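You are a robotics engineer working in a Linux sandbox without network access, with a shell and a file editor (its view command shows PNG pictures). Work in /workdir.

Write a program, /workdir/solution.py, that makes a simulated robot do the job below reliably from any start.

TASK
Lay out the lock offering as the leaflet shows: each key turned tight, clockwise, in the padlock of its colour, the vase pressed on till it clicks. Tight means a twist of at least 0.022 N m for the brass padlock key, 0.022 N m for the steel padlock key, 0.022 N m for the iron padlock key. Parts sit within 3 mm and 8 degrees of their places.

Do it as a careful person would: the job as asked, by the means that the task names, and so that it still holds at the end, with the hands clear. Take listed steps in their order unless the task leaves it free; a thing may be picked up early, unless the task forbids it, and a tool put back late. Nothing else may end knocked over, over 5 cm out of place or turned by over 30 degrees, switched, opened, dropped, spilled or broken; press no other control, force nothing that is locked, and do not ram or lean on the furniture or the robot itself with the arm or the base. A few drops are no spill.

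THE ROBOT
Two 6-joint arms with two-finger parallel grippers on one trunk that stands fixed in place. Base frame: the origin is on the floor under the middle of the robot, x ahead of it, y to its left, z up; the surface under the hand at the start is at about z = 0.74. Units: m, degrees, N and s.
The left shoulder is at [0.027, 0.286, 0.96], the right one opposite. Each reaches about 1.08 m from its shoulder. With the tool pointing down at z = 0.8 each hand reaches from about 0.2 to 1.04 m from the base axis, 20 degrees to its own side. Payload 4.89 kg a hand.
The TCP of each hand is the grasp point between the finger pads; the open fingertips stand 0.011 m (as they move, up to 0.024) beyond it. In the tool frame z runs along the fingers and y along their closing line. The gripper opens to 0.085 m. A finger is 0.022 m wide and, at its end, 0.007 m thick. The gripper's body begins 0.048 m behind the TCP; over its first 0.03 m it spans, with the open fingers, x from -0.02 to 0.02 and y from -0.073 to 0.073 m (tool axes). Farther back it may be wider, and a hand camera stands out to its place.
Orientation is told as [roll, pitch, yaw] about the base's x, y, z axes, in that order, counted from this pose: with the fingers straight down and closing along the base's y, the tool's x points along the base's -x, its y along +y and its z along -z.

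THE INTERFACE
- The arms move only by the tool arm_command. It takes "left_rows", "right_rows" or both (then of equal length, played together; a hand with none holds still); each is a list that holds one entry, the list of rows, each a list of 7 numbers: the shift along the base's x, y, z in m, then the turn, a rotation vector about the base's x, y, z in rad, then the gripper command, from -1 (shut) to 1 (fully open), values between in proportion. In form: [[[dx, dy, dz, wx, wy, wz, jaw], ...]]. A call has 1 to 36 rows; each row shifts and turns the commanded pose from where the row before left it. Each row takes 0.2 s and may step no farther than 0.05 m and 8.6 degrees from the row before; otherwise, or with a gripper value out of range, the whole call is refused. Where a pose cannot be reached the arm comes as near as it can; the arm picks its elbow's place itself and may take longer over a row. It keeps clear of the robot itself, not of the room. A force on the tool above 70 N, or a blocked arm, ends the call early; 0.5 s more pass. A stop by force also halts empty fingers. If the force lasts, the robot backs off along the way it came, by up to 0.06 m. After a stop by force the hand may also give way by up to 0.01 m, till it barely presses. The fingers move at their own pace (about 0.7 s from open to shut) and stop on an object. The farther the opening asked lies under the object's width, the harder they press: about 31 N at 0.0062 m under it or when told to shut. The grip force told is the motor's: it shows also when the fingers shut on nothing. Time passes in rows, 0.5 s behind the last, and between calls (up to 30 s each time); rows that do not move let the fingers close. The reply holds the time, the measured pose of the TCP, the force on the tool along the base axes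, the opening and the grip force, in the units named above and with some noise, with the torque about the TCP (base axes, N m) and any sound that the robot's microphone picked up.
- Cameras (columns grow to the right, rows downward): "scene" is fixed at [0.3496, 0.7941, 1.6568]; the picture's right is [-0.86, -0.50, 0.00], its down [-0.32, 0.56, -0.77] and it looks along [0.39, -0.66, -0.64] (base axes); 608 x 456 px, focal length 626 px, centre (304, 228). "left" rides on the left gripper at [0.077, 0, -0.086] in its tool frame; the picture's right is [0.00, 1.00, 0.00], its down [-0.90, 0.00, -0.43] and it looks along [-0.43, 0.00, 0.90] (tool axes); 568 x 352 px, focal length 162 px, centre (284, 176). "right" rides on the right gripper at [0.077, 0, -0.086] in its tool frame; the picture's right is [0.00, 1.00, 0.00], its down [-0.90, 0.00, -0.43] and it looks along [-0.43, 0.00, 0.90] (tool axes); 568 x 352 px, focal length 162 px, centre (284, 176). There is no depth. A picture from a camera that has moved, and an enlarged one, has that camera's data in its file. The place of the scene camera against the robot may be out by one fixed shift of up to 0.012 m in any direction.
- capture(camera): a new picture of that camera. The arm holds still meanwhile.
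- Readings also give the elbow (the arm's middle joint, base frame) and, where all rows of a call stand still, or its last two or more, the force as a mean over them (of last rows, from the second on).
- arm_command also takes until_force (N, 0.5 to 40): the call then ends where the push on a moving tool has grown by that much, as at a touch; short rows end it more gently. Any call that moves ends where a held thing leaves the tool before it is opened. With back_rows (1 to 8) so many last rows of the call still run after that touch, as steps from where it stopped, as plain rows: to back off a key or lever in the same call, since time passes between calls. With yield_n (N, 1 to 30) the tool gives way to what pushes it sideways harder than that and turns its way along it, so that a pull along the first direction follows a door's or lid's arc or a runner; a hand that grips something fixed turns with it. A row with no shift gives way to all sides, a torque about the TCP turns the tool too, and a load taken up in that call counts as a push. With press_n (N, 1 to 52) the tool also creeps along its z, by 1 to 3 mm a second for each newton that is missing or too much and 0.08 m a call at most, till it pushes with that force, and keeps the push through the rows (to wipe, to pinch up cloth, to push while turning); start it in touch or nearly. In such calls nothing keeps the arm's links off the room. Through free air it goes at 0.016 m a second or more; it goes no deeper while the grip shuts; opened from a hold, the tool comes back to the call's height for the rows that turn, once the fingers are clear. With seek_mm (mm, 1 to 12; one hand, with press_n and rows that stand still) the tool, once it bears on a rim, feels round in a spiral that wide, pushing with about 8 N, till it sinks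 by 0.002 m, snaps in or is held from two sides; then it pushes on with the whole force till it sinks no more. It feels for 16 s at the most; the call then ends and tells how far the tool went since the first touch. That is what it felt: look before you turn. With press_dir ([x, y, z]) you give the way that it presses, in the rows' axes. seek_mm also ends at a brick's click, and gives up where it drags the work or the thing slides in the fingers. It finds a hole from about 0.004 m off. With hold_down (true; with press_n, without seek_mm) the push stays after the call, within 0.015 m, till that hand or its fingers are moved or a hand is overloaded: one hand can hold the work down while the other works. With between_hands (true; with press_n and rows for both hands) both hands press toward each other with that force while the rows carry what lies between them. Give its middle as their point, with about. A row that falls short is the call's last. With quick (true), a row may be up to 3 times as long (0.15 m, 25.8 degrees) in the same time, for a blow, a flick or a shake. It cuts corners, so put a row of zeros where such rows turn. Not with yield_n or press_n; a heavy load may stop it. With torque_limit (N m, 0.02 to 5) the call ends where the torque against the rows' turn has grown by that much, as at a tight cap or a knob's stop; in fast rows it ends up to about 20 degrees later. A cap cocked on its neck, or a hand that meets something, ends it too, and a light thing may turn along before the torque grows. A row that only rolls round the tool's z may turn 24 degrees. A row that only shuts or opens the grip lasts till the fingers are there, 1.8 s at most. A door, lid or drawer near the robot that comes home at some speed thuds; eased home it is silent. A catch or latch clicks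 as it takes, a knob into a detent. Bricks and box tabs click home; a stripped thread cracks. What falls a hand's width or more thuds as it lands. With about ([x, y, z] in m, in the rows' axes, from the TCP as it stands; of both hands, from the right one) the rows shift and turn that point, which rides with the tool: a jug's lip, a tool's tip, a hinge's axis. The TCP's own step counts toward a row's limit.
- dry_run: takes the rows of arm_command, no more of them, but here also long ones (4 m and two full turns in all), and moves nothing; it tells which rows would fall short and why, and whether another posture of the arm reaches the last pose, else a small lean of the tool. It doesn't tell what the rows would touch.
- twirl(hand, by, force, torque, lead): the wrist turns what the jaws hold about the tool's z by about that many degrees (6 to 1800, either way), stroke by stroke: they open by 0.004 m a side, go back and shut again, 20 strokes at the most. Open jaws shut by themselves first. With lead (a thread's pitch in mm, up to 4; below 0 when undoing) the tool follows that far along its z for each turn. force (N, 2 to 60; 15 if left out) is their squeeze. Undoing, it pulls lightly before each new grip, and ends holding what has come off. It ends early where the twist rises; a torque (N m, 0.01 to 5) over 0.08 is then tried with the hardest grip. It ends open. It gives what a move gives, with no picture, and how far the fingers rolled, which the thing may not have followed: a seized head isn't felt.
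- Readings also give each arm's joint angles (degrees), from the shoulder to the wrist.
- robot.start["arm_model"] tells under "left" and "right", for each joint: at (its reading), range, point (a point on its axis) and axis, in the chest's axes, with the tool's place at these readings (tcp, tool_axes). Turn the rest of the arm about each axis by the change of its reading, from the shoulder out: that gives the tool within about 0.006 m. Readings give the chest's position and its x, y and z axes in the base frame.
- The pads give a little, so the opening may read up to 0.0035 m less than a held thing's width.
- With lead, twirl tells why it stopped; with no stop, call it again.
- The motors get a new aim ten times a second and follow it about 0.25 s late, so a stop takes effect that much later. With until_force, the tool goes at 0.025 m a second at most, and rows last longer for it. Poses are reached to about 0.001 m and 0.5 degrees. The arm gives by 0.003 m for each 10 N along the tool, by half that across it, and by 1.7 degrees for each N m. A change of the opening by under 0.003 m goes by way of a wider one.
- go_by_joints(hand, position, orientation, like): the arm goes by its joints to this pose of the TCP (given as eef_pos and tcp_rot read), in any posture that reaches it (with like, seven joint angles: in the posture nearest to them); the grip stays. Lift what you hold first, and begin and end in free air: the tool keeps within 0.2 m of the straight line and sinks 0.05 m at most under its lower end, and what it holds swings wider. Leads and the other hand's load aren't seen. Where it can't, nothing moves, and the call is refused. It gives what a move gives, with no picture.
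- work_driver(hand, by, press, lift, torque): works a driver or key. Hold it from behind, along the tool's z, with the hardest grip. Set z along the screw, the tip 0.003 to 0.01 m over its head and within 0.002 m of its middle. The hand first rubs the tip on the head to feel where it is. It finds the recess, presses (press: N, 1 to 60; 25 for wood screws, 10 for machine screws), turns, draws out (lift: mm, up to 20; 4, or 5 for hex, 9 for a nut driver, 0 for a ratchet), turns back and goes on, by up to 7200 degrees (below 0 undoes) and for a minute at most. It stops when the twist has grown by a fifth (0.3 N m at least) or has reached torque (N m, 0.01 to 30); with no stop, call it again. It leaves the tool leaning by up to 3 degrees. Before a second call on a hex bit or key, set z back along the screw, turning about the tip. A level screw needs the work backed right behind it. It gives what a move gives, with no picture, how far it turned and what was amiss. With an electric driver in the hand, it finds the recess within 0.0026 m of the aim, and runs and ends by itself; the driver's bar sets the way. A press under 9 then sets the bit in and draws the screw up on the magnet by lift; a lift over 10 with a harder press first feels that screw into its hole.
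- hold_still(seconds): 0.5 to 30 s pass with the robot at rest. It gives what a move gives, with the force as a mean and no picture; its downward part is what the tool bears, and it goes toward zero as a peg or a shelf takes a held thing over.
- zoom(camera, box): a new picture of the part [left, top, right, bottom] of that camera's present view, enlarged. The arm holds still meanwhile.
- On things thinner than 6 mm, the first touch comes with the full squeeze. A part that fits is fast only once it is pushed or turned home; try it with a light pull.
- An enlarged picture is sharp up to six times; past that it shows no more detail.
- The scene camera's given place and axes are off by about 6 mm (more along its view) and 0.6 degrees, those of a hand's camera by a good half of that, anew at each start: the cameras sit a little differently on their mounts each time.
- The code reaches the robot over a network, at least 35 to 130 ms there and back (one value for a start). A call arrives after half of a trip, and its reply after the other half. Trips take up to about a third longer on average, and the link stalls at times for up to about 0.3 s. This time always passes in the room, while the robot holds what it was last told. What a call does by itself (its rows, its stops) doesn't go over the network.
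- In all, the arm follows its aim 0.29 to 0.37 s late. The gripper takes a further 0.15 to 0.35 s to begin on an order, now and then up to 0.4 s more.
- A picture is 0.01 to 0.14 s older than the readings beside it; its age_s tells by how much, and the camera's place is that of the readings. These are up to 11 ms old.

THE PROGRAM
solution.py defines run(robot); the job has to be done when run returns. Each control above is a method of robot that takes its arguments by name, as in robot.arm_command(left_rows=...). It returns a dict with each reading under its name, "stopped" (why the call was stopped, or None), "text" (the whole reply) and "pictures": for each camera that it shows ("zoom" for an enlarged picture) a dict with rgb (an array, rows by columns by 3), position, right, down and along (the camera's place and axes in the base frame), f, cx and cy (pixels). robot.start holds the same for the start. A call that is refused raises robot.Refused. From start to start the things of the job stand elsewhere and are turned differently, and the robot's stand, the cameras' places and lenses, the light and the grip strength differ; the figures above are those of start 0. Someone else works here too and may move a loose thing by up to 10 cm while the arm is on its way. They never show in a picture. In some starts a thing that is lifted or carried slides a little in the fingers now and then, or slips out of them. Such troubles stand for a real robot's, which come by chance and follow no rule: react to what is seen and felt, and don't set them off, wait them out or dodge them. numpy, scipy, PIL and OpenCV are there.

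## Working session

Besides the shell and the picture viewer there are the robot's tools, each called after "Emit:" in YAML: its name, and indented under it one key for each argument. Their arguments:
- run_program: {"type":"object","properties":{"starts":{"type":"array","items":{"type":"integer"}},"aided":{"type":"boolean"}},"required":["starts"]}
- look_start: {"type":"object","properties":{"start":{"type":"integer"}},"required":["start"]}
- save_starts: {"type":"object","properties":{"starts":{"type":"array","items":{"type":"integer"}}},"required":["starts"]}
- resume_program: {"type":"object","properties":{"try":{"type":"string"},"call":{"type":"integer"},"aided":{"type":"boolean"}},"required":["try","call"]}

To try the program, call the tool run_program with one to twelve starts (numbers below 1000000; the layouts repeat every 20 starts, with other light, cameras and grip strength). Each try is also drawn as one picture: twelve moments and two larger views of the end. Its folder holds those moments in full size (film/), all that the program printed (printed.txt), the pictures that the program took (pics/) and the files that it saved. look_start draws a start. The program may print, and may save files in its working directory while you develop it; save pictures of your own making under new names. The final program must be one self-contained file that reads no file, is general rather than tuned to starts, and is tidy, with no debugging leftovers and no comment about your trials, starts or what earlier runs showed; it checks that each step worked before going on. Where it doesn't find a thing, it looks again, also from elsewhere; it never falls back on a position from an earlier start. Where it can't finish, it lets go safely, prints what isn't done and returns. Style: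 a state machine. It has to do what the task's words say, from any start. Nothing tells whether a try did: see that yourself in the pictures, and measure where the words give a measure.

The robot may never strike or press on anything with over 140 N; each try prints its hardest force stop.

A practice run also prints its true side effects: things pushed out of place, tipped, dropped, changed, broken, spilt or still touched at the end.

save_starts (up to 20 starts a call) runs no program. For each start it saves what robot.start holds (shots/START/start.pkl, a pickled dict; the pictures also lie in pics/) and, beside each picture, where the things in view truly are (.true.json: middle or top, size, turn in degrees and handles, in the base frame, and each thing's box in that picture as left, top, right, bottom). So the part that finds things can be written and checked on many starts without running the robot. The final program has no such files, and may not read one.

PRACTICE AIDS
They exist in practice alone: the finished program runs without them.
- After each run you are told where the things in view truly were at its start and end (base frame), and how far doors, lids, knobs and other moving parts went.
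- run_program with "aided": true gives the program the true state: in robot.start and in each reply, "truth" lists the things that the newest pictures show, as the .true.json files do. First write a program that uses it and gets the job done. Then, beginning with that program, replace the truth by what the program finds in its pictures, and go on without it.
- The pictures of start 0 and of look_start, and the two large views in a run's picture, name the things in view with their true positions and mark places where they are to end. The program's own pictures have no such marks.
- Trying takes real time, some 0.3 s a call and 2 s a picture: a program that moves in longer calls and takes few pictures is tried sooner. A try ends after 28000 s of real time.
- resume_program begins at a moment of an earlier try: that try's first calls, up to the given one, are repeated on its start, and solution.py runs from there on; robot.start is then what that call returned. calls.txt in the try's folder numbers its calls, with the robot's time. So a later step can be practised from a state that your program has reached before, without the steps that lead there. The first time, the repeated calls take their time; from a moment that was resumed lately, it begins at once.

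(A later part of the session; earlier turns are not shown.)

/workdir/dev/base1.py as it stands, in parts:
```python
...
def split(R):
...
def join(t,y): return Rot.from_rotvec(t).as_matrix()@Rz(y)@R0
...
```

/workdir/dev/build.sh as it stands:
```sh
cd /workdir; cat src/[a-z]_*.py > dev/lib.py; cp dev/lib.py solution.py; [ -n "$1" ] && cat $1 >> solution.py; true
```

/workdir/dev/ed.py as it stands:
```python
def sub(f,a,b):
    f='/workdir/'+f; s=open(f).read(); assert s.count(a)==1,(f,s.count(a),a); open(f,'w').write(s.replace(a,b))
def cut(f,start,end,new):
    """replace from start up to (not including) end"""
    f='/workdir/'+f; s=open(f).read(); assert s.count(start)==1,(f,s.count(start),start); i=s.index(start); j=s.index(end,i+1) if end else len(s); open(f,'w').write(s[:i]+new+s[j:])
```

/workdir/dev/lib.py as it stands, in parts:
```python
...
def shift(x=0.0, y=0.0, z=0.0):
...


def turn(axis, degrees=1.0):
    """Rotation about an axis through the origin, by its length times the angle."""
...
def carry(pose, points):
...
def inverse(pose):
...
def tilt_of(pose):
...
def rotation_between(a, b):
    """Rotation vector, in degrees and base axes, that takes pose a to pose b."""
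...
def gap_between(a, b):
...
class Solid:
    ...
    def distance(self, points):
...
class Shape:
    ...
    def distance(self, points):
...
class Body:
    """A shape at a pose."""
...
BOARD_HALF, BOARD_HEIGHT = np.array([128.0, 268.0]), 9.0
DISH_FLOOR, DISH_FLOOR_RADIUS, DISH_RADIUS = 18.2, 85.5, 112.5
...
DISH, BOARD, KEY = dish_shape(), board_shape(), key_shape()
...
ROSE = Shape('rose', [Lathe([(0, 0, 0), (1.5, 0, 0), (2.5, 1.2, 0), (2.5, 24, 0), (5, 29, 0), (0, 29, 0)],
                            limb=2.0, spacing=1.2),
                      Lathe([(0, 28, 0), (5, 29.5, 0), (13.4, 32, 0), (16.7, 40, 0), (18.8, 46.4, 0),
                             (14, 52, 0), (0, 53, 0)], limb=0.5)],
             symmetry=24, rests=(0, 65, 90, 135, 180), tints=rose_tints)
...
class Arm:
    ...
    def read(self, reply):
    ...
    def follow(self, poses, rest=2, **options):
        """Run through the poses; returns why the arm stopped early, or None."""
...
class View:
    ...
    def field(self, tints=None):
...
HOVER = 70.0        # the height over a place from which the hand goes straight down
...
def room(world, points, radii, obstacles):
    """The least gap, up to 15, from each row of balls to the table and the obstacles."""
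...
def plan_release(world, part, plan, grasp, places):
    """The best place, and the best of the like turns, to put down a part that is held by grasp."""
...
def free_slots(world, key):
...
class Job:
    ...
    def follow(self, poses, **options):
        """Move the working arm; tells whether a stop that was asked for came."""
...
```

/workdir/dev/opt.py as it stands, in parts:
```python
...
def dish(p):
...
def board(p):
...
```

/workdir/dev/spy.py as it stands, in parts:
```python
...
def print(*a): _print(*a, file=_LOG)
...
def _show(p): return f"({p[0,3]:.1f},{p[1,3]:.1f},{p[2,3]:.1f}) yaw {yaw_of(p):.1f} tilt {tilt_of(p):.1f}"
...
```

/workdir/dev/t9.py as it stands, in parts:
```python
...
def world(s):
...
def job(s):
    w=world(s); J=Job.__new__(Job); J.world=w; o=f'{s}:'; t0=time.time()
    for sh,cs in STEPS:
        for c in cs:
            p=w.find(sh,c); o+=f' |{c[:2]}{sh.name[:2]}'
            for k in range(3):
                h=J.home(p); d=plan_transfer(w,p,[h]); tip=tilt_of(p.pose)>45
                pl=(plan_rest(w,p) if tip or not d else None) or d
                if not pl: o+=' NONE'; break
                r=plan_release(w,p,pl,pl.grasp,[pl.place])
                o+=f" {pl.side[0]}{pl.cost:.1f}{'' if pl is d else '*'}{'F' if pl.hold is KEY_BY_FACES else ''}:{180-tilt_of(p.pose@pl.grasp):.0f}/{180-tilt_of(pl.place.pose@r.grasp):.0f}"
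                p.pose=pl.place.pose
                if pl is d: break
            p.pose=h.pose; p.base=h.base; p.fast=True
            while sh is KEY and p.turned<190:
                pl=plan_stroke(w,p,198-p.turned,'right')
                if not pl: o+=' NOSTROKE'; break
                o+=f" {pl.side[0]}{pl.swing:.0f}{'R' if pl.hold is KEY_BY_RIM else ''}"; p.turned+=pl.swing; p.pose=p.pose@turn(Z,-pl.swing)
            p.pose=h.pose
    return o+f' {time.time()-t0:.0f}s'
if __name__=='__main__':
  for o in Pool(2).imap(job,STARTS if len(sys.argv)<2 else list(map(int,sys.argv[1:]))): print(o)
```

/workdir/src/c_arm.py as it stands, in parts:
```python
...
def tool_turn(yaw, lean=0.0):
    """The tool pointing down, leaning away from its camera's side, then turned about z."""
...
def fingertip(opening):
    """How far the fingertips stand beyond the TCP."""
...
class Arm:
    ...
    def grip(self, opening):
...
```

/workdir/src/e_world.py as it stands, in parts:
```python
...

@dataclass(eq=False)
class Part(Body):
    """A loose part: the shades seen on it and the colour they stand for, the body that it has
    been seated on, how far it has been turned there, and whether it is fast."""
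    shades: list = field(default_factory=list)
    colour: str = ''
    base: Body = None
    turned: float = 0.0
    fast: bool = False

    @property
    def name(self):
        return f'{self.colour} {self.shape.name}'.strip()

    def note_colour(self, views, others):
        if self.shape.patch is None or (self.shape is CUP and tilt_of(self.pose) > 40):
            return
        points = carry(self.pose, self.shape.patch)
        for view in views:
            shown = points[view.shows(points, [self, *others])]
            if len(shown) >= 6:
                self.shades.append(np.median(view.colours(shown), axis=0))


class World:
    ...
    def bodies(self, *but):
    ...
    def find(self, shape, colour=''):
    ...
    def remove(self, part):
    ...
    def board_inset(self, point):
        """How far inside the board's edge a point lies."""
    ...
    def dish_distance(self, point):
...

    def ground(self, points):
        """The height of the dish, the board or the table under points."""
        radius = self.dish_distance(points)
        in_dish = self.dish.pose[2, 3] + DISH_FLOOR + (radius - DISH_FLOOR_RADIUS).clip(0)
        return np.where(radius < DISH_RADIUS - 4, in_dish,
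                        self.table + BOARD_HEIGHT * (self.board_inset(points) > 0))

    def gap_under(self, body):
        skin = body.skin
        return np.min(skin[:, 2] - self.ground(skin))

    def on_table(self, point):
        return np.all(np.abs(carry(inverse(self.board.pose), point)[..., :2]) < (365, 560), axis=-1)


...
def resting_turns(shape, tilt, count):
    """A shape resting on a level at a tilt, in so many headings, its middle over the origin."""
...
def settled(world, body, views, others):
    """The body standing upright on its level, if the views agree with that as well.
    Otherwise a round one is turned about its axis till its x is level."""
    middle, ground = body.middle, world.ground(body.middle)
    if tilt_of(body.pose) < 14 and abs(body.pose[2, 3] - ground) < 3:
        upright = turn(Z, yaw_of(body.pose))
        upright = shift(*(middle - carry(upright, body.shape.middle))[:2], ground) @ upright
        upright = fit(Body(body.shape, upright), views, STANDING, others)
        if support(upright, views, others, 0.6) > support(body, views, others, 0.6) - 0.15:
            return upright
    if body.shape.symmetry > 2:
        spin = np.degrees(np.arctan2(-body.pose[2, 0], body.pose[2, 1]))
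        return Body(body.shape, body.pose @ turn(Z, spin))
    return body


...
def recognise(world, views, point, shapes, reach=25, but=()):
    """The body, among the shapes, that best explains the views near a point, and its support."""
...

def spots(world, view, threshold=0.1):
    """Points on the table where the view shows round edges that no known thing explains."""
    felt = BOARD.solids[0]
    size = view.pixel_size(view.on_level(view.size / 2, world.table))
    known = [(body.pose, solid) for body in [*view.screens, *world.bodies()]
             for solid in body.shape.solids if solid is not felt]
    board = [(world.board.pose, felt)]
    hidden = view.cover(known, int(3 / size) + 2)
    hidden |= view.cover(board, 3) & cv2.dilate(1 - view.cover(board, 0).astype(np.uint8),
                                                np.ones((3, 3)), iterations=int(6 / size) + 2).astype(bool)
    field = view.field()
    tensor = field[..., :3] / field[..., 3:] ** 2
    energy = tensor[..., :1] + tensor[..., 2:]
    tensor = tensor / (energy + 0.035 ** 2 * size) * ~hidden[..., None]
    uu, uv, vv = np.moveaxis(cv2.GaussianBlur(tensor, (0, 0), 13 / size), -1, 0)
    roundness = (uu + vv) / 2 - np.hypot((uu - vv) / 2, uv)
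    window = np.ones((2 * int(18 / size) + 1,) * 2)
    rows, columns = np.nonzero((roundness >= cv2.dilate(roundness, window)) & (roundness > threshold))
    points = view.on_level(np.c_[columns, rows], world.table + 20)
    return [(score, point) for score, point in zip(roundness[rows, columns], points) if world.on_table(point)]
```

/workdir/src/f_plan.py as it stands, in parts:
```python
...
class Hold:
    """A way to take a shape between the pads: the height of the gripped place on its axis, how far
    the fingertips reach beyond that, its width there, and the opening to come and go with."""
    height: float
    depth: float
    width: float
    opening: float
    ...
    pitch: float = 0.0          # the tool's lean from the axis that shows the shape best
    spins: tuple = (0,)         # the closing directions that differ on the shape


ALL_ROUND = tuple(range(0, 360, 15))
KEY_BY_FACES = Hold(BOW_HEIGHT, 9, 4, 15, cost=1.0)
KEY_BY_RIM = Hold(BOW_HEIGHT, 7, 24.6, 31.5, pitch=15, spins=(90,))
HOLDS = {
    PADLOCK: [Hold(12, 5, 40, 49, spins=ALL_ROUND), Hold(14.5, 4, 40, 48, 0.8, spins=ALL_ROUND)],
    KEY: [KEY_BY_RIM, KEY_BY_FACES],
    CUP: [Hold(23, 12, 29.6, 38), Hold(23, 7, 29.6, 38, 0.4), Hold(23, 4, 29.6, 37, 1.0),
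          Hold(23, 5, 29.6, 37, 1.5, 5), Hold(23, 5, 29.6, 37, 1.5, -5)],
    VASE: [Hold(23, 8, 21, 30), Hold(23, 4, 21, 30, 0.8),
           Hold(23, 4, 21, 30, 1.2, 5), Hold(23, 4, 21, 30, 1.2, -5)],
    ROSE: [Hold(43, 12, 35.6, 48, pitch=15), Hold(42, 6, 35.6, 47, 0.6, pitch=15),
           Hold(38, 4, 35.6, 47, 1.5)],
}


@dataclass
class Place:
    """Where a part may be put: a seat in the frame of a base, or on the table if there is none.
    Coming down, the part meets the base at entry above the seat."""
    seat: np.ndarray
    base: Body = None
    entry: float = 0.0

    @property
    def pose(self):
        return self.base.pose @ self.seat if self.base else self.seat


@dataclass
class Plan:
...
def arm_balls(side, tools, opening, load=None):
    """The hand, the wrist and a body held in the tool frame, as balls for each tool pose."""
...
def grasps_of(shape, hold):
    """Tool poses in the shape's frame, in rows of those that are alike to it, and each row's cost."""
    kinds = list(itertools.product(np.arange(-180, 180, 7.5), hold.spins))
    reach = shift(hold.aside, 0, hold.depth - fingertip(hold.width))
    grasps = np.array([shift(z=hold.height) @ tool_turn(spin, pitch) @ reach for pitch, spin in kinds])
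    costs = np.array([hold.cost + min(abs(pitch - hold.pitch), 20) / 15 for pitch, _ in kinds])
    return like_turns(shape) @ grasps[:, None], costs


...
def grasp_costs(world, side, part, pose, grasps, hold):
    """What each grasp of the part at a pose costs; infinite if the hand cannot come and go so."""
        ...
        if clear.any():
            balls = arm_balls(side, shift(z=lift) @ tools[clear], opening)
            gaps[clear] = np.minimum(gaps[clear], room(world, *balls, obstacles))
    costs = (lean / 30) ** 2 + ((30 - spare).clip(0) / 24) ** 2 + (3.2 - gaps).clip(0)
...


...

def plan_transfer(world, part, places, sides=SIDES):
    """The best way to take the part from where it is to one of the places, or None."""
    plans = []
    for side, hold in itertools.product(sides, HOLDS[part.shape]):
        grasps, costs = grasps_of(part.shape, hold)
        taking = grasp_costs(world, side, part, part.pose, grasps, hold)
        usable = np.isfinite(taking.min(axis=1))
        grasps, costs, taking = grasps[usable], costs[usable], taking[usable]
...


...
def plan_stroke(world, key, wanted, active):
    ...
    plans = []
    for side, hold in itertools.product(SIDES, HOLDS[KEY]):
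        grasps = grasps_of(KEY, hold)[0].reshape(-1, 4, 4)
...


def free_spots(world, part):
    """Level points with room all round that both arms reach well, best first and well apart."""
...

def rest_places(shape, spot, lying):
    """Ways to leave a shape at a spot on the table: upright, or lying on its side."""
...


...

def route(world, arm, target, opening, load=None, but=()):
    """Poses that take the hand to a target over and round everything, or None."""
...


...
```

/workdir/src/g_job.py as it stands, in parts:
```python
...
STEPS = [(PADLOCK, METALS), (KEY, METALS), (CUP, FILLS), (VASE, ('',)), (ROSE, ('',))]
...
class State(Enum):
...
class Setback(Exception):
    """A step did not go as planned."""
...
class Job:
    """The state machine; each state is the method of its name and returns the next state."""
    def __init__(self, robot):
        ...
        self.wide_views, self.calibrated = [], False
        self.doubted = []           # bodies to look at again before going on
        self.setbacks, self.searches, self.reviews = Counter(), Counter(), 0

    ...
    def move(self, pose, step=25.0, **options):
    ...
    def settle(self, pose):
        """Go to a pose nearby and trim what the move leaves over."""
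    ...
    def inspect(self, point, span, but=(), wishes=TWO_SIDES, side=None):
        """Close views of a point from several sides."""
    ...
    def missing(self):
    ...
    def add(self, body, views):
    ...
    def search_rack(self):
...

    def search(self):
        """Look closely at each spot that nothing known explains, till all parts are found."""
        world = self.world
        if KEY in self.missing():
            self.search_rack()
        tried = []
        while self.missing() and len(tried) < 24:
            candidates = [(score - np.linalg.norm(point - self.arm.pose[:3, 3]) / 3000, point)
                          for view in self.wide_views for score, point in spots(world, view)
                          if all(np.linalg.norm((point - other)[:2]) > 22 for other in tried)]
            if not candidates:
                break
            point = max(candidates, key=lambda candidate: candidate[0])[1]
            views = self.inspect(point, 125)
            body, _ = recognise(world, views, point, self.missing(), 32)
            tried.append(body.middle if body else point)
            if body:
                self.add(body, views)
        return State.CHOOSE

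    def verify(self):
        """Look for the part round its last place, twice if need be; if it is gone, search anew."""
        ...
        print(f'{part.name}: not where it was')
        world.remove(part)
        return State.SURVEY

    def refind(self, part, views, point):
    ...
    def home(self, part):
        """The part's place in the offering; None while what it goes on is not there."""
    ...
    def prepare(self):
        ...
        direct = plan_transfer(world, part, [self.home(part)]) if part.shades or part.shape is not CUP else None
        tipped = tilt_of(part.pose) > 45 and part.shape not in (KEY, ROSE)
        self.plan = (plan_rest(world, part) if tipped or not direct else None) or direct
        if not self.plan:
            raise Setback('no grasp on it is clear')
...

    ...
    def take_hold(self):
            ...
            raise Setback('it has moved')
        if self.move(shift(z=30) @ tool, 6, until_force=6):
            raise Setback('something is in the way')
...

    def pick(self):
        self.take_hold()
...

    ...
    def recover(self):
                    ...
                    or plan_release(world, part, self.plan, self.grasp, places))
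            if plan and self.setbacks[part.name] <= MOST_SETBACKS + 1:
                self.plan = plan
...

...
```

```bash
cd /workdir/dev; python3 - <<'E'
from ed import *
cut('src/f_plan.py', "    spins: tuple = (0,)", "@dataclass\nclass Place:", '''    spins: tuple = (0,)         # the closing directions that differ on the shape
    endwise: bool = False       # the pads close along the shape's axis
    flat: bool = False          # the fingertips feel their way down to what the part lies on


def spare_holds(height, width, depth=4, aside=6, **options):
    """Shallow holds, also with the pads' corners, for a part that lies badly."""
    return [Hold(height, depth, width, width + 7, SPARE_COST + depth ** -1 + 0.3 * abs(side), side * aside, **options)
            for side in (0, -1, 1)]


SPARE_COST = 4.0
ALL_ROUND = tuple(range(0, 360, 15))
KEY_BY_FACES = Hold(BOW_HEIGHT, 9, 4, 15, cost=1.0)
KEY_BY_RIM = Hold(BOW_HEIGHT, 12, 24.6, 31.5, pitch=15, spins=(90,))
HOLDS = {
    PADLOCK: [Hold(13, 4.5, 40, 48.5, spins=ALL_ROUND), Hold(14.5, 4, 40, 48, 1.2, spins=ALL_ROUND),
              *spare_holds(9, 40, spins=ALL_ROUND), *spare_holds(3.5, 40, spins=ALL_ROUND)],
    KEY: [KEY_BY_RIM, Hold(BOW_HEIGHT, 7, 24.6, 31.5, 0.6, pitch=15, spins=(90,)), KEY_BY_FACES,
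          *spare_holds(BOW_HEIGHT, 4), *spare_holds(BOW_HEIGHT, 24.6, spins=(90,)),
          *spare_holds(BOW_HEIGHT, 24.6, 1.5, 9.5, spins=(90,), flat=True)],
    CUP: [Hold(23, 12, 29.6, 38), Hold(23, 7, 29.6, 38, 0.4), Hold(23, 4, 29.6, 37, 1.0),
          Hold(23, 5, 29.6, 37, 1.5, 5), Hold(23, 5, 29.6, 37, 1.5, -5), *spare_holds(8, 27)],
    VASE: [Hold(23, 8, 21, 30), Hold(23, 4, 21, 30, 0.8),
           Hold(23, 4, 21, 30, 1.2, 5), Hold(23, 4, 21, 30, 1.2, -5),
           *spare_holds(5, 22), *spare_holds(20.5, 41, endwise=True)],
    ROSE: [Hold(43, 12, 35.6, 48, pitch=15), Hold(42, 6, 35.6, 47, 0.6, pitch=15),
           Hold(38, 4, 35.6, 47, 1.5), *spare_holds(44, 35.6), *spare_holds(10, 5)],
}


''')
sub('src/f_plan.py', """    reach = shift(hold.aside, 0, hold.depth - fingertip(hold.width))
    grasps = np.array([shift(z=hold.height) @ tool_turn(spin, pitch) @ reach for pitch, spin in kinds])
""", """    place = shift(z=hold.height) @ turn(X, 90 * hold.endwise)
    reach = shift(hold.aside, 0, hold.depth - fingertip(hold.width))
    grasps = np.array([place @ tool_turn(spin, pitch) @ reach for pitch, spin in kinds])
""")
sub('src/f_plan.py', """            balls = arm_balls(side, shift(z=lift) @ tools[clear], opening)
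""", """            balls = arm_balls(side, shift(z=lift + 2 * hold.flat) @ tools[clear], opening)
""")
sub('src/f_plan.py', """    for side, hold in itertools.product(sides, HOLDS[part.shape]):
        grasps, costs = grasps_of(part.shape, hold)
        taking = grasp_costs(world, side, part, part.pose, grasps, hold)
""", """    for hold, side in itertools.product(HOLDS[part.shape], SIDES):
        if any(plan.cost < hold.cost for plan in plans):
            continue
        grasps, costs = grasps_of(part.shape, hold)
        taking = grasp_costs(world, side, part, part.pose, grasps, hold)
        for tool in part.failed_grasps:
            if gap_between(tool, part.pose) < 60:
                alike = np.trace(inverse(tool)[:3, :3] @ (part.pose @ grasps)[..., :3, :3], axis1=-2, axis2=-1)
                taking += 2 * (alike > 2.8)
""")
sub('src/f_plan.py', "def plan_transfer(world, part, places, sides=SIDES):", "def plan_transfer(world, part, places):")
sub('src/f_plan.py', "itertools.product(SIDES, HOLDS[KEY]):", "itertools.product(SIDES, (KEY_BY_FACES, KEY_BY_RIM)):")
cut('src/f_plan.py', "def rest_places(shape, spot, lying):", "def route(", '''def lying_places(shape, spot):
    tilt = min(shape.rests, key=lambda rest: abs(rest - 90))
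    return [Place(shift(*spot) @ pose) for pose in resting_turns(shape, tilt, 12)]


def upright_places(world, part, spot):
    """Where the part can be left standing: at a spot on the table, or, a key, in the rack."""
    if part.shape is KEY:
        places = [Place(slot, world.board, 14) for slot in RACK_SLOTS]
        return [place for place in places
                if all(other.distance(place.pose[None, :3, 3] + 20 * Z)[0] > 8 for other in world.parts if other is not part)]
    return [Place(shift(*spot) @ pose) for pose in resting_turns(part.shape, 0, 1 if part.shape.symmetry > 2 else 12)]


def plan_rest(world, part):
    """A move to a free spot that makes the part easier to place: stood up there if that can be
    done, else laid there so that it can be stood up next."""
    spots = free_spots(world, part)
    for spot in spots:
        plan = plan_transfer(world, part, upright_places(world, part, spot))
        if plan:
            return plan
    for spot in spots:
        upright, start = upright_places(world, part, spot)[::3], part.pose
        handy = []
        for place in lying_places(part.shape, spot):
            part.pose = place.pose
            handy += [place] if plan_transfer(world, part, upright) else []
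        part.pose = start
        plan = plan_transfer(world, part, handy)
        if plan:
            return plan
    return None


''')
sub('src/e_world.py', '''    been seated on, how far it has been turned there, and whether it is fast."""
    shades: list = field(default_factory=list)
''', '''    been seated on, how far it has been turned there, whether it is fast, and the tool poses
    from which the fingers did not get it."""
    shades: list = field(default_factory=list)
    failed_grasps: list = field(default_factory=list)
''')
cut('src/e_world.py', "    def ground(self, points):", "    def gap_under(", '''    def ground(self, points):
        """The height of the dish, the rack, the board or the table under points."""
        radius = self.dish_distance(points)
        in_dish = self.dish.pose[2, 3] + DISH_FLOOR + (radius - DISH_FLOOR_RADIUS).clip(0)
        rack, on_board = BOARD.solids[1], carry(inverse(self.board.pose), points)[..., :2]
        over_rack = np.all((on_board > rack.low[:2]) & (on_board < rack.high[:2]), axis=-1)
        level = np.where(over_rack, rack.high[2], BOARD_HEIGHT * (self.board_inset(points) > 0))
        return np.where((radius < DISH_RADIUS - 4) & (points[..., 2] > in_dish - 12), in_dish, self.table + level)

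''')
E
grep -n "ground(\|rest_places\|free_slots" ../src/*.py
```

```text
../src/e_world.py:80:    def ground(self, points):
../src/e_world.py:91:        return np.min(skin[:, 2] - self.ground(skin))
../src/e_world.py:188:    middle, ground = body.middle, world.ground(body.middle)
../src/e_world.py:226:    place = shift(*point[:2], world.ground(point))
../src/f_plan.py:201:    points[:, 2] = world.ground(points)
../src/g_job.py:151:        height = self.world.ground(start[:3, 3]) + HOVER - low if self.world.dish else 0
../src/g_job.py:331:        point = np.r_[part.middle[:2], min(part.middle[2], world.ground(part.middle) + 35)]
../src/g_job.py:579:            places = free_slots(world, part) if part.shape is KEY else [
../src/g_job.py:581:                for place in rest_places(part.shape, spot, lying)[::2]]
```

```bash
cd /workdir/dev; python3 - <<'E'
from ed import *
cut('src/e_world.py', "    def ground(self, points):", "    def on_table(", '''    def ground(self, points, dish_radius=DISH_RADIUS - 4):
        """The height of the dish, the rack, the board or the table under points."""
        radius = self.dish_distance(points)
        in_dish = self.dish.pose[2, 3] + DISH_FLOOR + (radius - DISH_FLOOR_RADIUS).clip(0)
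        rack, on_board = BOARD.solids[1], carry(inverse(self.board.pose), points)[..., :2]
        over_rack = np.all((on_board > rack.low[:2]) & (on_board < rack.high[:2]), axis=-1)
        level = np.where(over_rack, rack.high[2], BOARD_HEIGHT * (self.board_inset(points) > 0))
        return np.where(radius < dish_radius, in_dish, self.table + level)

    def gap_under(self, body):
        """How far a body hangs over the ground; one beside the dish may reach in under its rim."""
        skin, beside = body.skin, self.dish_distance(body.middle) > DISH_RADIUS - 12
        return np.min(skin[:, 2] - self.ground(skin, 0 if beside else DISH_RADIUS - 4))

''')
sub('src/e_world.py', '''    Otherwise a round one is turned about its axis till its x is level."""''', '''    Otherwise it is set on the ground if it is all but there, and a round one is turned about its
    axis till its x is level."""''')
sub('src/e_world.py', """    if body.shape.symmetry > 2:
        spin""", """    if abs(world.gap_under(body)) < 2.5:
        body = Body(body.shape, shift(z=-world.gap_under(body)) @ body.pose)
    if body.shape.symmetry > 2:
        spin""")
sub('src/e_world.py', '''def spots(world, view, threshold=0.1):''', '''def tiles_round(world, centre):
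    """Points that cover the table round a centre: first those in the dish, then from near to far."""
    steps = 70.0 * np.arange(-5, 6)
    points = np.array([(centre[0] + x, centre[1] + y, 0) for x in steps for y in steps])
    points[:, 2] = world.ground(points) + 12
    points = points[world.on_table(points) & (world.leaflet.distance(points) > 15) & (points[:, 0] < 960)]
    order = np.linalg.norm((points - centre)[:, :2], axis=1) - 130 * (world.dish_distance(points) < DISH_RADIUS + 15)
    return list(points[np.argsort(order)])


def spots(world, view, threshold=0.1):''')
cut('src/g_job.py', "    def search(self):", "    def verify(self):", '''    def search(self):
        """Look closely at each spot that nothing known explains, then over the table tile by tile,
        till all parts are found."""
        world = self.world
        if KEY in self.missing():
            self.search_rack()
        self.tiles = self.tiles or tiles_round(world, world.dish.middle)
        tried = []
        while self.missing() and self.tiles and len(tried) < 30:
            candidates = [(score - np.linalg.norm(point - self.arm.pose[:3, 3]) / 3000, point)
                          for view in self.wide_views for score, point in spots(world, view)
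                          if all(np.linalg.norm((point - other)[:2]) > 22 for other in tried)]
            point = max(candidates, key=lambda candidate: candidate[0])[1] if candidates else self.tiles.pop(0)
            views = self.inspect(point, 125 if candidates else 150)
            body, _ = recognise(world, views, point, self.missing(), 32 if candidates else 45)
            tried.append(body.middle if body else point)
            if body:
                self.add(body, views)
        return State.CHOOSE

''')
sub('src/g_job.py', """        world.remove(part)
        return State.SURVEY""", """        world.remove(part)
        self.tiles = tiles_round(world, point)
        return State.SURVEY""")
sub('src/g_job.py', """        self.doubted = [] ""","""        self.tiles = []             # points still to look at for a part that is missing
        self.doubted = [] """)
sub('src/g_job.py', """        tipped = tilt_of(part.pose) > 45 and part.shape not in (KEY, ROSE)
        self.plan = (plan_rest(world, part) if tipped or not direct else None) or direct
""", """        tipped = tilt_of(part.pose) > 45 and part.shape is not ROSE
        awkward = not direct or (tipped or direct.hold.cost > SPARE_COST) and self.setbacks[part.name] < 4
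        self.plan = (plan_rest(world, part) if awkward else None) or direct
""")
cut('src/g_job.py', """        if self.move(shift(z=30) @ tool, 6, until_force=6):""", "    def pick(self):", '''        part.failed_grasps.append(tool)
        if self.move(shift(z=30) @ tool, 6, until_force=6):
            raise Setback('something is in the way')
        self.settle(shift(z=30) @ tool)
        sink = 2.5 * plan.hold.flat
        if self.move(shift(z=-sink) @ tool, 3.5, until_force=4) and (self.arm.pose - tool)[2, 3] > sink - 0.5:
            raise Setback('the fingers met something')
        self.settle(shift(z=(self.arm.pose - tool)[2, 3] + 0.7) @ tool if sink else tool)
        self.arm.grip(0)
        if not max(1.5, plan.hold.width - 4.2) < self.arm.width < plan.hold.width + 3:
            raise Setback(f'the fingers closed to {self.arm.width:.1f} mm')
        part.failed_grasps.pop()

''')
cut('src/g_job.py', """            places = free_slots(world, part) if part.shape is KEY else [""", """            if plan and self.setbacks""", '''            spots = free_spots(world, part)
            upright = [place for spot in spots for place in upright_places(world, part, spot)]
            lying = [place for spot in spots for place in lying_places(part.shape, spot)]
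            plan = (plan_release(world, part, self.plan, self.grasp, upright)
                    or plan_release(world, part, self.plan, self.grasp, lying))
''')
E
sh build.sh; cat > t10.py <<'E'
# offline: can a part be brought home from random fallen poses?  t10.py shape tilt count [dish]
from t9 import *
import time
def case(a):
    name,tilt,k,where=a; rng=np.random.default_rng(k); w=world((2,5,7,1)[k%4]); J=Job.__new__(Job); J.world=w
    for sh,cs in STEPS:
        if sh.name==name: break
        for c in cs: p=w.find(sh,c); h=J.home(p); p.pose=h.pose; p.base=h.base; p.fast=True
    p=w.find(sh,cs[k%len(cs)])
    while 1:
        xy=w.dish.pose[:2,3]+(rng.uniform(-85,85,2) if where=='dish' else rng.uniform((-250,-330),(170,330)))
        if (where=='dish')!=(w.dish_distance(np.r_[xy,0])<100): continue
        p.pose=shift(*xy,800)@turn(Z,rng.uniform(0,360))@resting_turns(sh,tilt,1)[0]; p.pose=shift(z=-w.gap_under(p))@p.pose
        if room(w,p.skin[None],0.,[b for b in w.bodies(p)])[0]>-.3 and abs(p.skin[:,2].min()-w.ground(p.middle))<1: break
    o=f'{name} {tilt} {np.round(p.middle-w.dish.pose[:3,3])} R{w.dish_distance(p.middle):.0f}:'; t0=time.time()
    for i in range(4):
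        h=J.home(p); d=plan_transfer(w,p,[h]); tip=tilt_of(p.pose)>45 and sh is not ROSE
        pl=(plan_rest(w,p) if tip or not d or d.hold.cost>4 else None) or d
        if not pl: o+=' NONE'; break
        r=plan_release(w,p,pl,pl.grasp,[pl.place])
        o+=f" {pl.side[0]}{pl.cost:.1f}{'' if pl is d else '*'}({pl.hold.height:g},{pl.hold.depth:g},{pl.hold.aside:g},{pl.hold.width:g}){180-tilt_of(p.pose@pl.grasp):.0f}/{180-tilt_of(pl.place.pose@r.grasp):.0f}>{tilt_of(pl.place.pose):.0f}"
        p.pose=pl.place.pose
        if pl is d: break
    return o+f' {time.time()-t0:.0f}s'
if __name__=='__main__':
    n=sys.argv
    for o in Pool(2).imap(case,[(n[1],int(n[2]),k,n[4] if len(n)>4 else '') for k in range(int(n[3]))]): print(o,flush=True)
E
export OMP_NUM_THREADS=1; time python3 t9.py 18 0; time python3 t10.py key 90 8;  python3 t10.py key 90 6 dish
```

```text
18: |brpa l0.8:26/0 |stpa l0.0:0/0 |irpa l0.0:0/0 |brke l0.6:15/15 r198 |stke r0.5:15/15 r198 |irke r0.5:15/15 l198 |kucu l0.0:0/0 |tucu l0.0:0/0 |ricu l0.0:0/0 |va r4.7*:15/1 r7.8*:46/45 l0.0:0/0 |ro r0.5:15/15 21s
0: |brpa l2.9:15/15 |stpa r2.8:26/0 |irpa l0.9:0/0 |brke r0.7:15/15 l77 r121 |stke r0.5:15/15 r198 |irke r0.5:15/15 r198 |kucu r2.5*:13/13 l6.3*:33/53 l0.6:8/8 |tucu r0.0:0/0 |ricu r0.0:0/0 |va r0.0:0/0 |ro l0.5:15/15 16s
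key 90 [  18. -152.    5.] R153: r10.8*(34,1.5,9.5,24.6)45/45>0 l0.6(34,12,0,24.6)15/15>0 0s
key 90 [-35. 297.  -5.] R299: l6.3*(34,1.5,9.5,24.6)0/0>90 r12.2*(34,1.5,9.5,24.6)45/45>0 r0.6(34,12,0,24.6)15/15>0 2s
key 90 [-211.   66.   -5.] R221: r10.8*(34,1.5,9.5,24.6)45/45>0 l0.6(34,12,0,24.6)15/15>0 0s
key 90 [-214. -174.   -4.] R276: l10.8*(34,1.5,9.5,24.6)45/45>0 r0.6(34,12,0,24.6)15/15>0 0s
key 90 [146.   7.  -4.] R146: NONE 4s
key 90 [ 88. 203.   4.] R222: l10.8*(34,1.5,9.5,24.6)45/45>0 r0.6(34,12,0,24.6)15/15>0 0s
key 90 [-93. 322.  -5.] R335: l10.8*(34,1.5,9.5,24.6)45/45>0 l0.7(34,12,0,24.6)15/15>0 0s
key 90 [ 13. 262.  -4.] R262: NONE 4s
key 90 [-67.  22.  22.] R71: NONE 4s
key 90 [ 52. -40.  22.] R65: NONE 4s
key 90 [-61.   9.  22.] R62: NONE 5s
key 90 [-24.  37.  22.] R44: NONE 4s
key 90 [-55.  19.  22.] R58: r11.0*(34,1.5,9.5,24.6)45/45>0 l0.6(34,12,0,24.6)15/15>0 0s
key 90 [17. 39. 22.] R42: NONE 4s
real	0m25.483s
user	0m43.498s
sys	0m0.539s

real	0m18.785s
user	0m31.811s
sys	0m0.334s
```

```bash
cd /workdir/dev; cat > chaos.py <<'E'

# ======== development only: let parts go on purpose, to practise the recovery
_ODDS = {'key': 1.0, 'padlock': 0.35, 'cup': 0.4, 'vase': 0.7, 'rose': 0.7}
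_DROPPED = set()
_RNG = np.random.default_rng()
_bring = Job.bring
def _b(self):
    part, arm = self.part, self.arm
    if part.name not in _DROPPED:
        _DROPPED.add(part.name)
        if _RNG.random() < _ODDS[part.shape.name]:
            plan = plan_release(self.world, part, self.plan, self.grasp, [self.plan.place])
            way = plan and route(self.world, arm, shift(z=HOVER) @ plan.place.pose @ plan.grasp, arm.width, self.load, [part]) or []
            n = int(len(way) * max(0, _RNG.uniform(-0.3, 1.0)))
            jaw = 2 * (arm.width + 8) / 85 - 1
            poses = way[:n + 3] + [(way or [arm.pose])[:n + 3][-1]] * 2
            rows = [[*(b - a)[:3, 3] / 1000, *np.radians(rotation_between(a, b)), -1 if k < n - 2 else jaw] for k, (a, b) in enumerate(zip([arm.pose, *poses], poses))]
            arm.read(self.robot.arm_command(**{arm.side + '_rows': [np.array(rows[:36], float).tolist()]}))
            print(f'   CHAOS drop {part.name} at row {n} of {len(way)} {_show(arm.pose)}')
            arm.follow([], rest=5); self.follow([])
    return _bring(self)
Job.bring = _b
E
cat > build.sh <<'E'
cd /workdir; cat src/[a-z]_*.py > dev/lib.py; cp dev/lib.py solution.py; for f in "$@"; do cat $f >> solution.py; done
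E
cd ..; sh dev/build.sh dev/spy.py dev/chaos.py; python3 -c "import ast;ast.parse(open('solution.py').read())"
```

```text
(no output)
```

Emit:
run_program:
  starts: [18,2,5,9,15,17]
  aided: true

```text
start 18: the program ran to its end; ended at 4745 s after 2396 calls; force stops 0; side effects: none; picture: runs/023_start18/film.png
truly, at the start (base frame, m): copper lock dish middle [0.685, 0.065, 0.769], turned -90.0 degrees; brass padlock middle [0.589, 0.349, 0.752], turned 57.0 degrees; steel padlock middle [0.486, 0.174, 0.749], turned 122.0 degrees; iron padlock middle [0.576, 0.215, 0.758], turned -10.0 degrees; kumkum cup middle [0.496, 0.104, 0.754], turned -3.0 degrees; turmeric cup middle [0.418, 0.053, 0.754], turned -144.0 degrees; rice cup middle [0.685, -0.103, 0.763], turned 178.0 degrees; pink rose middle [0.641, -0.241, 0.766], turned -4.0 degrees; brass padlock key middle [0.777, -0.13, 0.775], turned -90.0 degrees; steel padlock key middle [0.777, -0.175, 0.775], turned -90.0 degrees; iron padlock key middle [0.777, -0.085, 0.775], turned -90.0 degrees; brass bud vase middle [0.858, -0.144, 0.751], turned 76.0 degrees; blue felt board middle [0.685, 0.065, 0.754], turned -90.0 degrees
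truly, at the end (base frame, m): copper lock dish middle [0.68, 0.062, 0.769], turned -90.0 degrees; brass padlock middle [0.737, 0.062, 0.776], turned 1.0 degrees; steel padlock middle [0.652, 0.11, 0.776], turned 120.0 degrees; iron padlock middle [0.66, 0.029, 0.776], turned 70.0 degrees; kumkum cup middle [0.712, 0.116, 0.781], turned -35.0 degrees; turmeric cup middle [0.712, 0.007, 0.781], turned -144.0 degrees; rice cup middle [0.618, 0.061, 0.781], turned -175.0 degrees; pink rose middle [0.641, -0.241, 0.766], turned -4.0 degrees; brass padlock key middle [0.743, -0.112, 0.76], turned -93.0 degrees; steel padlock key middle [0.693, 0.055, 0.773], turned -13.0 degrees; iron padlock key middle [0.717, -0.039, 0.753], turned -101.0 degrees; brass bud vase middle [0.489, -0.045, 0.761], turned 133.0 degrees
Not done: brass key, steel key, iron key, vase, rose calls 2395 t 4745 cpu 317

start 2: the program ran to its end; ended at 6114 s after 3083 calls; force stops 0; side effects: none; picture: runs/023_start2/film.png
truly, at the start (base frame, m): copper lock dish middle [0.64, 0.026, 0.769], turned -91.0 degrees; brass padlock middle [0.58, 0.201, 0.758], turned -6.0 degrees; steel padlock middle [0.724, 0.293, 0.759], turned -139.0 degrees; iron padlock middle [0.441, 0.136, 0.749], turned -56.0 degrees; kumkum cup middle [0.606, -0.146, 0.763], turned -18.0 degrees; turmeric cup middle [0.376, -0.16, 0.754], turned -155.0 degrees; rice cup middle [0.524, -0.316, 0.754], turned -95.0 degrees; pink rose middle [0.458, 0.061, 0.766], turned 17.0 degrees; brass padlock key middle [0.728, -0.171, 0.775], turned -91.0 degrees; steel padlock key middle [0.727, -0.216, 0.775], turned -91.0 degrees; iron padlock key middle [0.729, -0.126, 0.775], turned -91.0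 degrees; brass bud vase middle [0.406, -0.003, 0.761], turned -90.0 degrees; blue felt board middle [0.64, 0.026, 0.754], turned -91.0 degrees
truly, at the end (base frame, m): copper lock dish middle [0.64, 0.026, 0.769], turned -91.0 degrees; brass padlock middle [0.698, 0.024, 0.776], turned -1.0 degrees; steel padlock middle [0.648, 0.169, 0.758], turned -153.0 degrees; iron padlock middle [0.611, -0.024, 0.776], turned -120.0 degrees; kumkum cup middle [0.673, 0.08, 0.781], turned -22.0 degrees; turmeric cup middle [0.494, 0.155, 0.754], turned -109.0 degrees; rice cup middle [0.577, 0.027, 0.781], turned -98.0 degrees; pink rose middle [0.458, 0.061, 0.766], turned 17.0 degrees; brass padlock key middle [0.792, -0.201, 0.744], turned 166.0 degrees; steel padlock key middle [0.728, -0.303, 0.75], turned -90.0 degrees; iron padlock key middle [0.616, -0.015, 0.796], turned -128.0 degrees; brass bud vase middle [0.615, 0.017, 0.779], turned -102.0 degrees
Not done: steel padlock, brass key, steel key, iron key, turmeric cup, vase, rose calls 3082 t 6114 cpu 519

start 5: the program ran to its end; ended at 5403 s after 2692 calls; force stops 0; side effects: none; picture: runs/023_start5/film.png
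truly, at the start (base frame, m): copper lock dish middle [0.74, -0.078, 0.769], turned -90.0 degrees; brass padlock middle [0.53, 0.05, 0.749], turned 115.0 degrees; steel padlock middle [0.743, 0.151, 0.758], turned -131.0 degrees; iron padlock middle [0.663, 0.156, 0.758], turned -121.0 degrees; kumkum cup middle [0.668, -0.28, 0.763], turned -175.0 degrees; turmeric cup middle [0.56, -0.238, 0.754], turned -164.0 degrees; rice cup middle [0.658, -0.379, 0.754], turned -152.0 degrees; pink rose middle [0.54, -0.101, 0.766], turned 153.0 degrees; brass padlock key middle [0.833, -0.272, 0.775], turned -90.0 degrees; steel padlock key middle [0.834, -0.317, 0.775], turned -90.0 degrees; iron padlock key middle [0.833, -0.227, 0.775], turned -90.0 degrees; brass bud vase middle [0.809, -0.397, 0.761], turned -8.0 degrees; blue felt board middle [0.74, -0.078, 0.754], turned -90.0 degrees
truly, at the end (base frame, m): copper lock dish middle [0.74, -0.078, 0.769], turned -90.0 degrees; brass padlock middle [0.797, -0.078, 0.776], turned 0.0 degrees; steel padlock middle [0.711, -0.029, 0.776], turned 120.0 degrees; iron padlock middle [0.712, -0.127, 0.776], turned -120.0 degrees; kumkum cup middle [0.772, -0.023, 0.781], turned -170.0 degrees; turmeric cup middle [0.772, -0.132, 0.781], turned -164.0 degrees; rice cup middle [0.663, -0.314, 0.783], turned -142.0 degrees; pink rose middle [0.714, -0.193, 0.761], turned 86.0 degrees; brass padlock key middle [0.787, -0.078, 0.795], turned -179.0 degrees; steel padlock key middle [0.793, -0.298, 0.753], turned -104.0 degrees; iron padlock key middle [0.775, -0.192, 0.753], turned -106.0 degrees; brass bud vase middle [0.74, -0.078, 0.792], turned -8.0 degrees
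Not done: steel key, iron key, rice cup, rose calls 2691 t 5403 cpu 644

start 9: the program ran to its end; ended at 3194 s after 1646 calls; force stops 0; side effects: none; picture: runs/023_start9/film.png
truly, at the start (base frame, m): copper lock dish middle [0.635, 0.015, 0.769], turned -90.0 degrees; brass padlock middle [0.753, 0.241, 0.758], turned 105.0 degrees; steel padlock middle [0.662, 0.264, 0.758], turned 166.0 degrees; iron padlock middle [0.56, 0.215, 0.758], turned 116.0 degrees; kumkum cup middle [0.528, -0.273, 0.754], turned 3.0 degrees; turmeric cup middle [0.668, -0.16, 0.763], turned -14.0 degrees; rice cup middle [0.491, 0.095, 0.754], turned 179.0 degrees; pink rose middle [0.453, -0.191, 0.766], turned 13.0 degrees; brass padlock key middle [0.727, -0.18, 0.775], turned -90.0 degrees; steel padlock key middle [0.727, -0.225, 0.775], turned -90.0 degrees; iron padlock key middle [0.727, -0.135, 0.775], turned -90.0 degrees; brass bud vase middle [0.465, -0.085, 0.761], turned -108.0 degrees; blue felt board middle [0.635, 0.015, 0.754], turned -90.0 degrees
truly, at the end (base frame, m): copper lock dish middle [0.635, 0.015, 0.769], turned -90.0 degrees; brass padlock middle [0.692, 0.015, 0.776], turned 0.0 degrees; steel padlock middle [0.607, 0.065, 0.776], turned 120.0 degrees; iron padlock middle [0.607, -0.034, 0.776], turned -118.0 degrees; kumkum cup middle [0.666, 0.069, 0.781], turned 3.0 degrees; turmeric cup middle [0.667, -0.04, 0.781], turned -18.0 degrees; rice cup middle [0.572, 0.016, 0.781], turned 178.0 degrees; pink rose middle [0.635, 0.016, 0.817], turned -4.0 degrees; brass padlock key middle [0.755, -0.171, 0.759], turned 81.0 degrees; steel padlock key middle [0.639, -0.027, 0.777], turned -151.0 degrees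; iron padlock key middle [0.649, -0.028, 0.776], turned 174.0 degrees; brass bud vase middle [0.635, 0.015, 0.792], turned -83.0 degrees
Not done: brass key, steel key, iron key calls 1645 t 3193 cpu 175

start 15: the program ran to its end; ended at 3582 s after 1896 calls; force stops 0; side effects: none; picture: runs/023_start15/film.png
truly, at the start (base frame, m): copper lock dish middle [0.685, 0.015, 0.769], turned -90.0 degrees; brass padlock middle [0.742, 0.234, 0.758], turned -8.0 degrees; steel padlock middle [0.594, 0.274, 0.758], turned -149.0 degrees; iron padlock middle [0.559, 0.172, 0.758], turned 166.0 degrees; kumkum cup middle [0.579, -0.172, 0.763], turned 129.0 degrees; turmeric cup middle [0.457, -0.227, 0.754], turned 163.0 degrees; rice cup middle [0.855, -0.247, 0.754], turned 9.0 degrees; pink rose middle [0.626, -0.319, 0.766], turned -99.0 degrees; brass padlock key middle [0.777, -0.18, 0.775], turned -90.0 degrees; steel padlock key middle [0.777, -0.225, 0.775], turned -90.0 degrees; iron padlock key middle [0.777, -0.135, 0.775], turned -90.0 degrees; brass bud vase middle [0.698, -0.291, 0.761], turned 24.0 degrees; blue felt board middle [0.685, 0.015, 0.754], turned -90.0 degrees; lock offering leaflet middle [0.934, 0.089, 0.873], turned -90.0 degrees
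truly, at the end (base frame, m): copper lock dish middle [0.685, 0.015, 0.769], turned -90.0 degrees; brass padlock middle [0.742, 0.015, 0.776], turned 0.0 degrees; steel padlock middle [0.655, 0.064, 0.776], turned 121.0 degrees; iron padlock middle [0.657, -0.034, 0.776], turned -120.0 degrees; kumkum cup middle [0.716, 0.069, 0.781], turned 110.0 degrees; turmeric cup middle [0.716, -0.04, 0.781], turned 164.0 degrees; rice cup middle [0.622, 0.016, 0.781], turned -60.0 degrees; pink rose middle [0.685, 0.016, 0.817], turned -82.0 degrees; brass padlock key middle [0.798, -0.178, 0.761], turned -163.0 degrees; steel padlock key middle [0.686, 0.047, 0.776], turned -21.0 degrees; iron padlock key middle [0.712, -0.101, 0.753], turned -172.0 degrees; brass bud vase middle [0.685, 0.015, 0.792], turned 26.0 degrees
Not done: brass key, steel key, iron key calls 1895 t 3582 cpu 202

start 17: the program ran to its end; ended at 3564 s after 1804 calls; force stops 0; side effects: none; picture: runs/023_start17/film.png
truly, at the start (base frame, m): copper lock dish middle [0.789, 0.06, 0.769], turned -91.0 degrees; brass padlock middle [0.897, 0.302, 0.758], turned -167.0 degrees; steel padlock middle [0.761, 0.296, 0.758], turned -105.0 degrees; iron padlock middle [0.566, 0.004, 0.749], turned -46.0 degrees; kumkum cup middle [0.568, 0.072, 0.754], turned -83.0 degrees; turmeric cup middle [0.613, -0.069, 0.754], turned -76.0 degrees; rice cup middle [0.664, -0.198, 0.763], turned 51.0 degrees; pink rose middle [0.848, -0.268, 0.766], turned 111.0 degrees; brass padlock key middle [0.879, -0.136, 0.775], turned -91.0 degrees; steel padlock key middle [0.878, -0.181, 0.775], turned -91.0 degrees; iron padlock key middle [0.879, -0.091, 0.775], turned -91.0 degrees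; brass bud vase middle [0.686, -0.265, 0.761], turned -35.0 degrees; blue felt board middle [0.789, 0.06, 0.754], turned -91.0 degrees
truly, at the end (base frame, m): copper lock dish middle [0.788, 0.059, 0.769], turned -92.0 degrees; brass padlock middle [0.845, 0.057, 0.776], turned -2.0 degrees; steel padlock middle [0.761, 0.109, 0.776], turned 118.0 degrees; iron padlock middle [0.759, 0.011, 0.776], turned -122.0 degrees; kumkum cup middle [0.821, 0.113, 0.781], turned -85.0 degrees; turmeric cup middle [0.817, 0.004, 0.781], turned -78.0 degrees; rice cup middle [0.725, 0.062, 0.781], turned 46.0 degrees; pink rose middle [0.788, 0.058, 0.817], turned -67.0 degrees; brass padlock key middle [0.873, -0.052, 0.753], turned 70.0 degrees; steel padlock key middle [0.804, -0.03, 0.782], turned 5.0 degrees; iron padlock key middle [0.837, -0.059, 0.753], turned -143.0 degrees; brass bud vase middle [0.788, 0.059, 0.792], turned -10.0 degrees
Not done: brass key, steel key, iron key calls 1803 t 3564 cpu 199
```

```bash
cd /workdir; cat > dev/dig.py <<'E'
import sys,re,glob,itertools
for f in sorted(glob.glob(sys.argv[1])):
    print('---',f); out=[]
    for l in open(f):
        l=l.rstrip()
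        if 'CHAOS' in l: out.append('\n  '+re.sub(r' yaw.*','',l.strip()).replace('CHAOS drop ','DROP '))
        elif re.match(r'^[a-z][a-z ]*, [a-z]+: ',l) and 'slipped' not in l: out.append(l.replace('no grasp on it is clear','nograsp').replace('the fingers ',''))
        elif 'not where it was' in l: out.append('lost '+l.split(':')[0])
        elif 'slipped' in l and not (out and 'DROP' in out[-1]): out.append('SLIP '+l.split(':')[0])
        elif l.startswith('== survey') and ' #0 ' not in l: out.append('S'+l.split()[2])
        elif l.startswith(('Not done','The lock')): out.append('\n  '+l)
    print(' | '.join(f'{k}'+(f' x{n}' if n>1 else '') for k,n in ((k,len(list(g))) for k,g in itertools.groupby(out))))
E
python3 dev/dig.py 'runs/023*/log.txt' | cut -c1-520
```

```text
--- runs/023_start15/log.txt
SLIP iron padlock, bring | lost iron padlock | S#129 | 
  DROP steel padlock at row 7 of 12 (649.5,92.2,864.0) | steel padlock, pick: closed to 0.0 mm | lost steel padlock | S#203 | 
  DROP steel key at row 10 of 11 (660.9,53.3,887.6) | lost steel key | S#312 | S#455 | S#603 | the search, search: the arm fell short | S#729 | S#795 | 
  DROP brass key at row 2 of 12 (757.4,-98.4,883.5) | lost brass key | S#966 | 
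  DROP iron key at row 0 of 6 (717.0,-78.8,885.9) | lost iron key | S#1141 | 
  DROP kumkum cup at row 5 of 10 (690.3,21.3,866.0) | lost kumkum cup | S#1308 | 
  DROP rice cup at row 7 of 12 (659.4,-28.3,866.1) | lost rice cup | S#1481 | 
  Not done: brass key, steel key, iron key
--- runs/023_start17/log.txt

  DROP steel key at row 7 of 11 (776.8,75.1,886.8) | lost steel key | S#192 | S#343 | S#493 | S#644 | 
  DROP brass key at row 7 of 12 (847.1,25.4,886.8) | lost brass key | S#720 | 
  DROP iron key at row 0 of 6 (819.6,-37.8,884.8) | lost iron key | S#903 | brass key, prepare: nograsp x5 | 
  DROP rice cup at row 6 of 9 (724.8,59.3,869.9) | lost rice cup | S#1166 | 
  DROP vase at row 0 of 12 (713.7,-185.0,856.2) | lost vase | S#1379 | 
  DROP rose at row 0 of 12 (832.3,-183.1,879.0) | lost rose | S#1616 | 
  Not done: brass key, steel key, iron key
--- runs/023_start18/log.txt

  DROP steel padlock at row 0 of 7 (564.4,139.8,852.6) | 
  DROP iron padlock at row 13 of 14 (661.2,25.7,867.5) | 
  DROP steel key at row 9 of 11 (659.1,103.7,887.0) | lost steel key | S#290 | S#433 | S#578 | S#721 | 
  DROP brass key at row 0 of 12 (763.9,-82.4,883.4) | lost brass key | S#894 | 
  DROP iron key at row 0 of 6 (716.8,-30.1,885.7) | lost iron key | S#1070 | rice cup, pick: it is not where it was | lost rice cup | S#1223 | iron key, prepare: nograsp x5 | 
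  DROP kumkum cup at row 0 of 8 (578.8,109.6,854.6) | kumkum cup, pick: it has moved | 
  DROP vase at row 0 of 13 (773.3,-124.3,839.5) | lost vase | S#1591 | SLIP vase, pick | lost vase | S#1817 | vase, put: it stays 2.0 mm above its place | vase, bring: the dish is not where it was | S#2089 | S#2238 | 
  Not done: brass key, steel key, iron key, vase, rose
--- runs/023_start2/log.txt
SLIP brass padlock, bring | lost brass padlock | S#113 | 
  DROP iron padlock at row 3 of 9 (556.3,36.9,859.6) | lost iron padlock | S#165 | 
  DROP steel padlock at row 11 of 14 (616.8,67.8,869.0) | lost steel padlock | S#215 | steel padlock, prepare: nograsp x5 | 
  DROP brass key at row 1 of 12 (714.4,-107.0,883.0) | lost brass key | S#337 | S#478 | S#624 | S#770 | 
  DROP iron key at row 2 of 6 (631.9,-29.9,886.8) | lost iron key | S#897 | iron key, pick: something is in the way | SLIP iron key, pick | lost iron key | S#1129 | iron key, bring: the padlock is not where it was | iron key, put: it stays inf mm above its place x2 | lost iron padlock | S#1367 | S#1509 | S#1653 | S#1793 | the search, search: the arm fell short | S#1885 | SLIP brass key, put | lost brass key | S#2015 | iron padlock, prepare: nograsp | lost iron padlock | S#2127 | brass key, pick: closed to 0.2 mm | 
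  DROP turmeric cup at row 8 of 11 (671.1,-27.7,870.6) | turmeric cup, pick: it is not where it was | lost turmeric cup | S#2362 | turmeric cup, bring: the arm fell short x5 | lost turmeric cup | S#2474 | 
  DROP vase at row 7 of 8 (639.5,24.8,880.7) | lost vase | S#2525 | S#2665 | S#2805 | S#2953 | 
  Not done: steel padlock, brass key, steel key, iron key, turmeric cup, vase, rose
--- runs/023_start5/log.txt

  DROP steel padlock at row 2 of 14 (736.9,88.5,856.7) | lost steel padlock | S#135 | SLIP brass padlock, pick | 
  DROP steel key at row 0 of 11 (798.0,-241.6,885.3) | lost steel key | S#260 | 
  DROP brass key at row 0 of 12 (819.7,-225.4,883.4) | lost brass key | S#316 | S#454 | S#602 | S#680 | 
  DROP iron key at row 0 of 6 (771.4,-170.6,886.1) | lost iron key | S#852 | steel key, pick: met something | iron key, prepare: nograsp | steel key, pick: met something | iron key, prepare: nograsp x2 | steel key, pick: met something x2 | iron key, prepare: nograsp x2 | 
  DROP rice cup at row 3 of 11 (667.4,-214.6,858.9) | lost rice cup | S#1156 | rice cup, prepare: nograsp | lost rice cup | S#1308 | rice cup, prepare: nograsp | lost rice cup | S#1464 | S#1612 | S#1763 | S#1868 | rice cup, pick: closed to 0.2 mm | lost rice cup | S#2037 | brass key, bring: it cannot be put there as it lies in the fingers | rice cup, prepare: nograsp x2 | lost rice cup | S#2322 | 
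  DROP rose at row 0 of 7 (628.3,-88.5,886.4) | lost rose | S#2527 | rose, prepare: nograsp x5 | 
  Not done: steel key, iron key, rice cup, rose
--- runs/023_start9/log.txt

  DROP iron padlock at row 2 of 16 (578.5,133.7,856.2) | 
  DROP steel padlock at row 3 of 8 (627.1,108.3,861.3) | lost steel padlock | S#145 | 
  DROP steel key at row 8 of 11 (607.1,56.0,887.3) | lost steel key | S#251 | S#394 | S#537 | the search, search: the arm fell short | S#683 | the search, search: the arm fell short | S#762 | S#814 | 
  DROP brass key at row 0 of 12 (712.8,-130.7,883.3) | lost brass key | S#984 | 
  DROP iron key at row 5 of 6 (609.1,-24.7,885.3) | lost iron key | S#1153 | 
  DROP vase at row 2 of 7 (586.0,-13.4,870.6) | lost vase | S#1409 | 
  Not done: brass key, steel key, iron key
```

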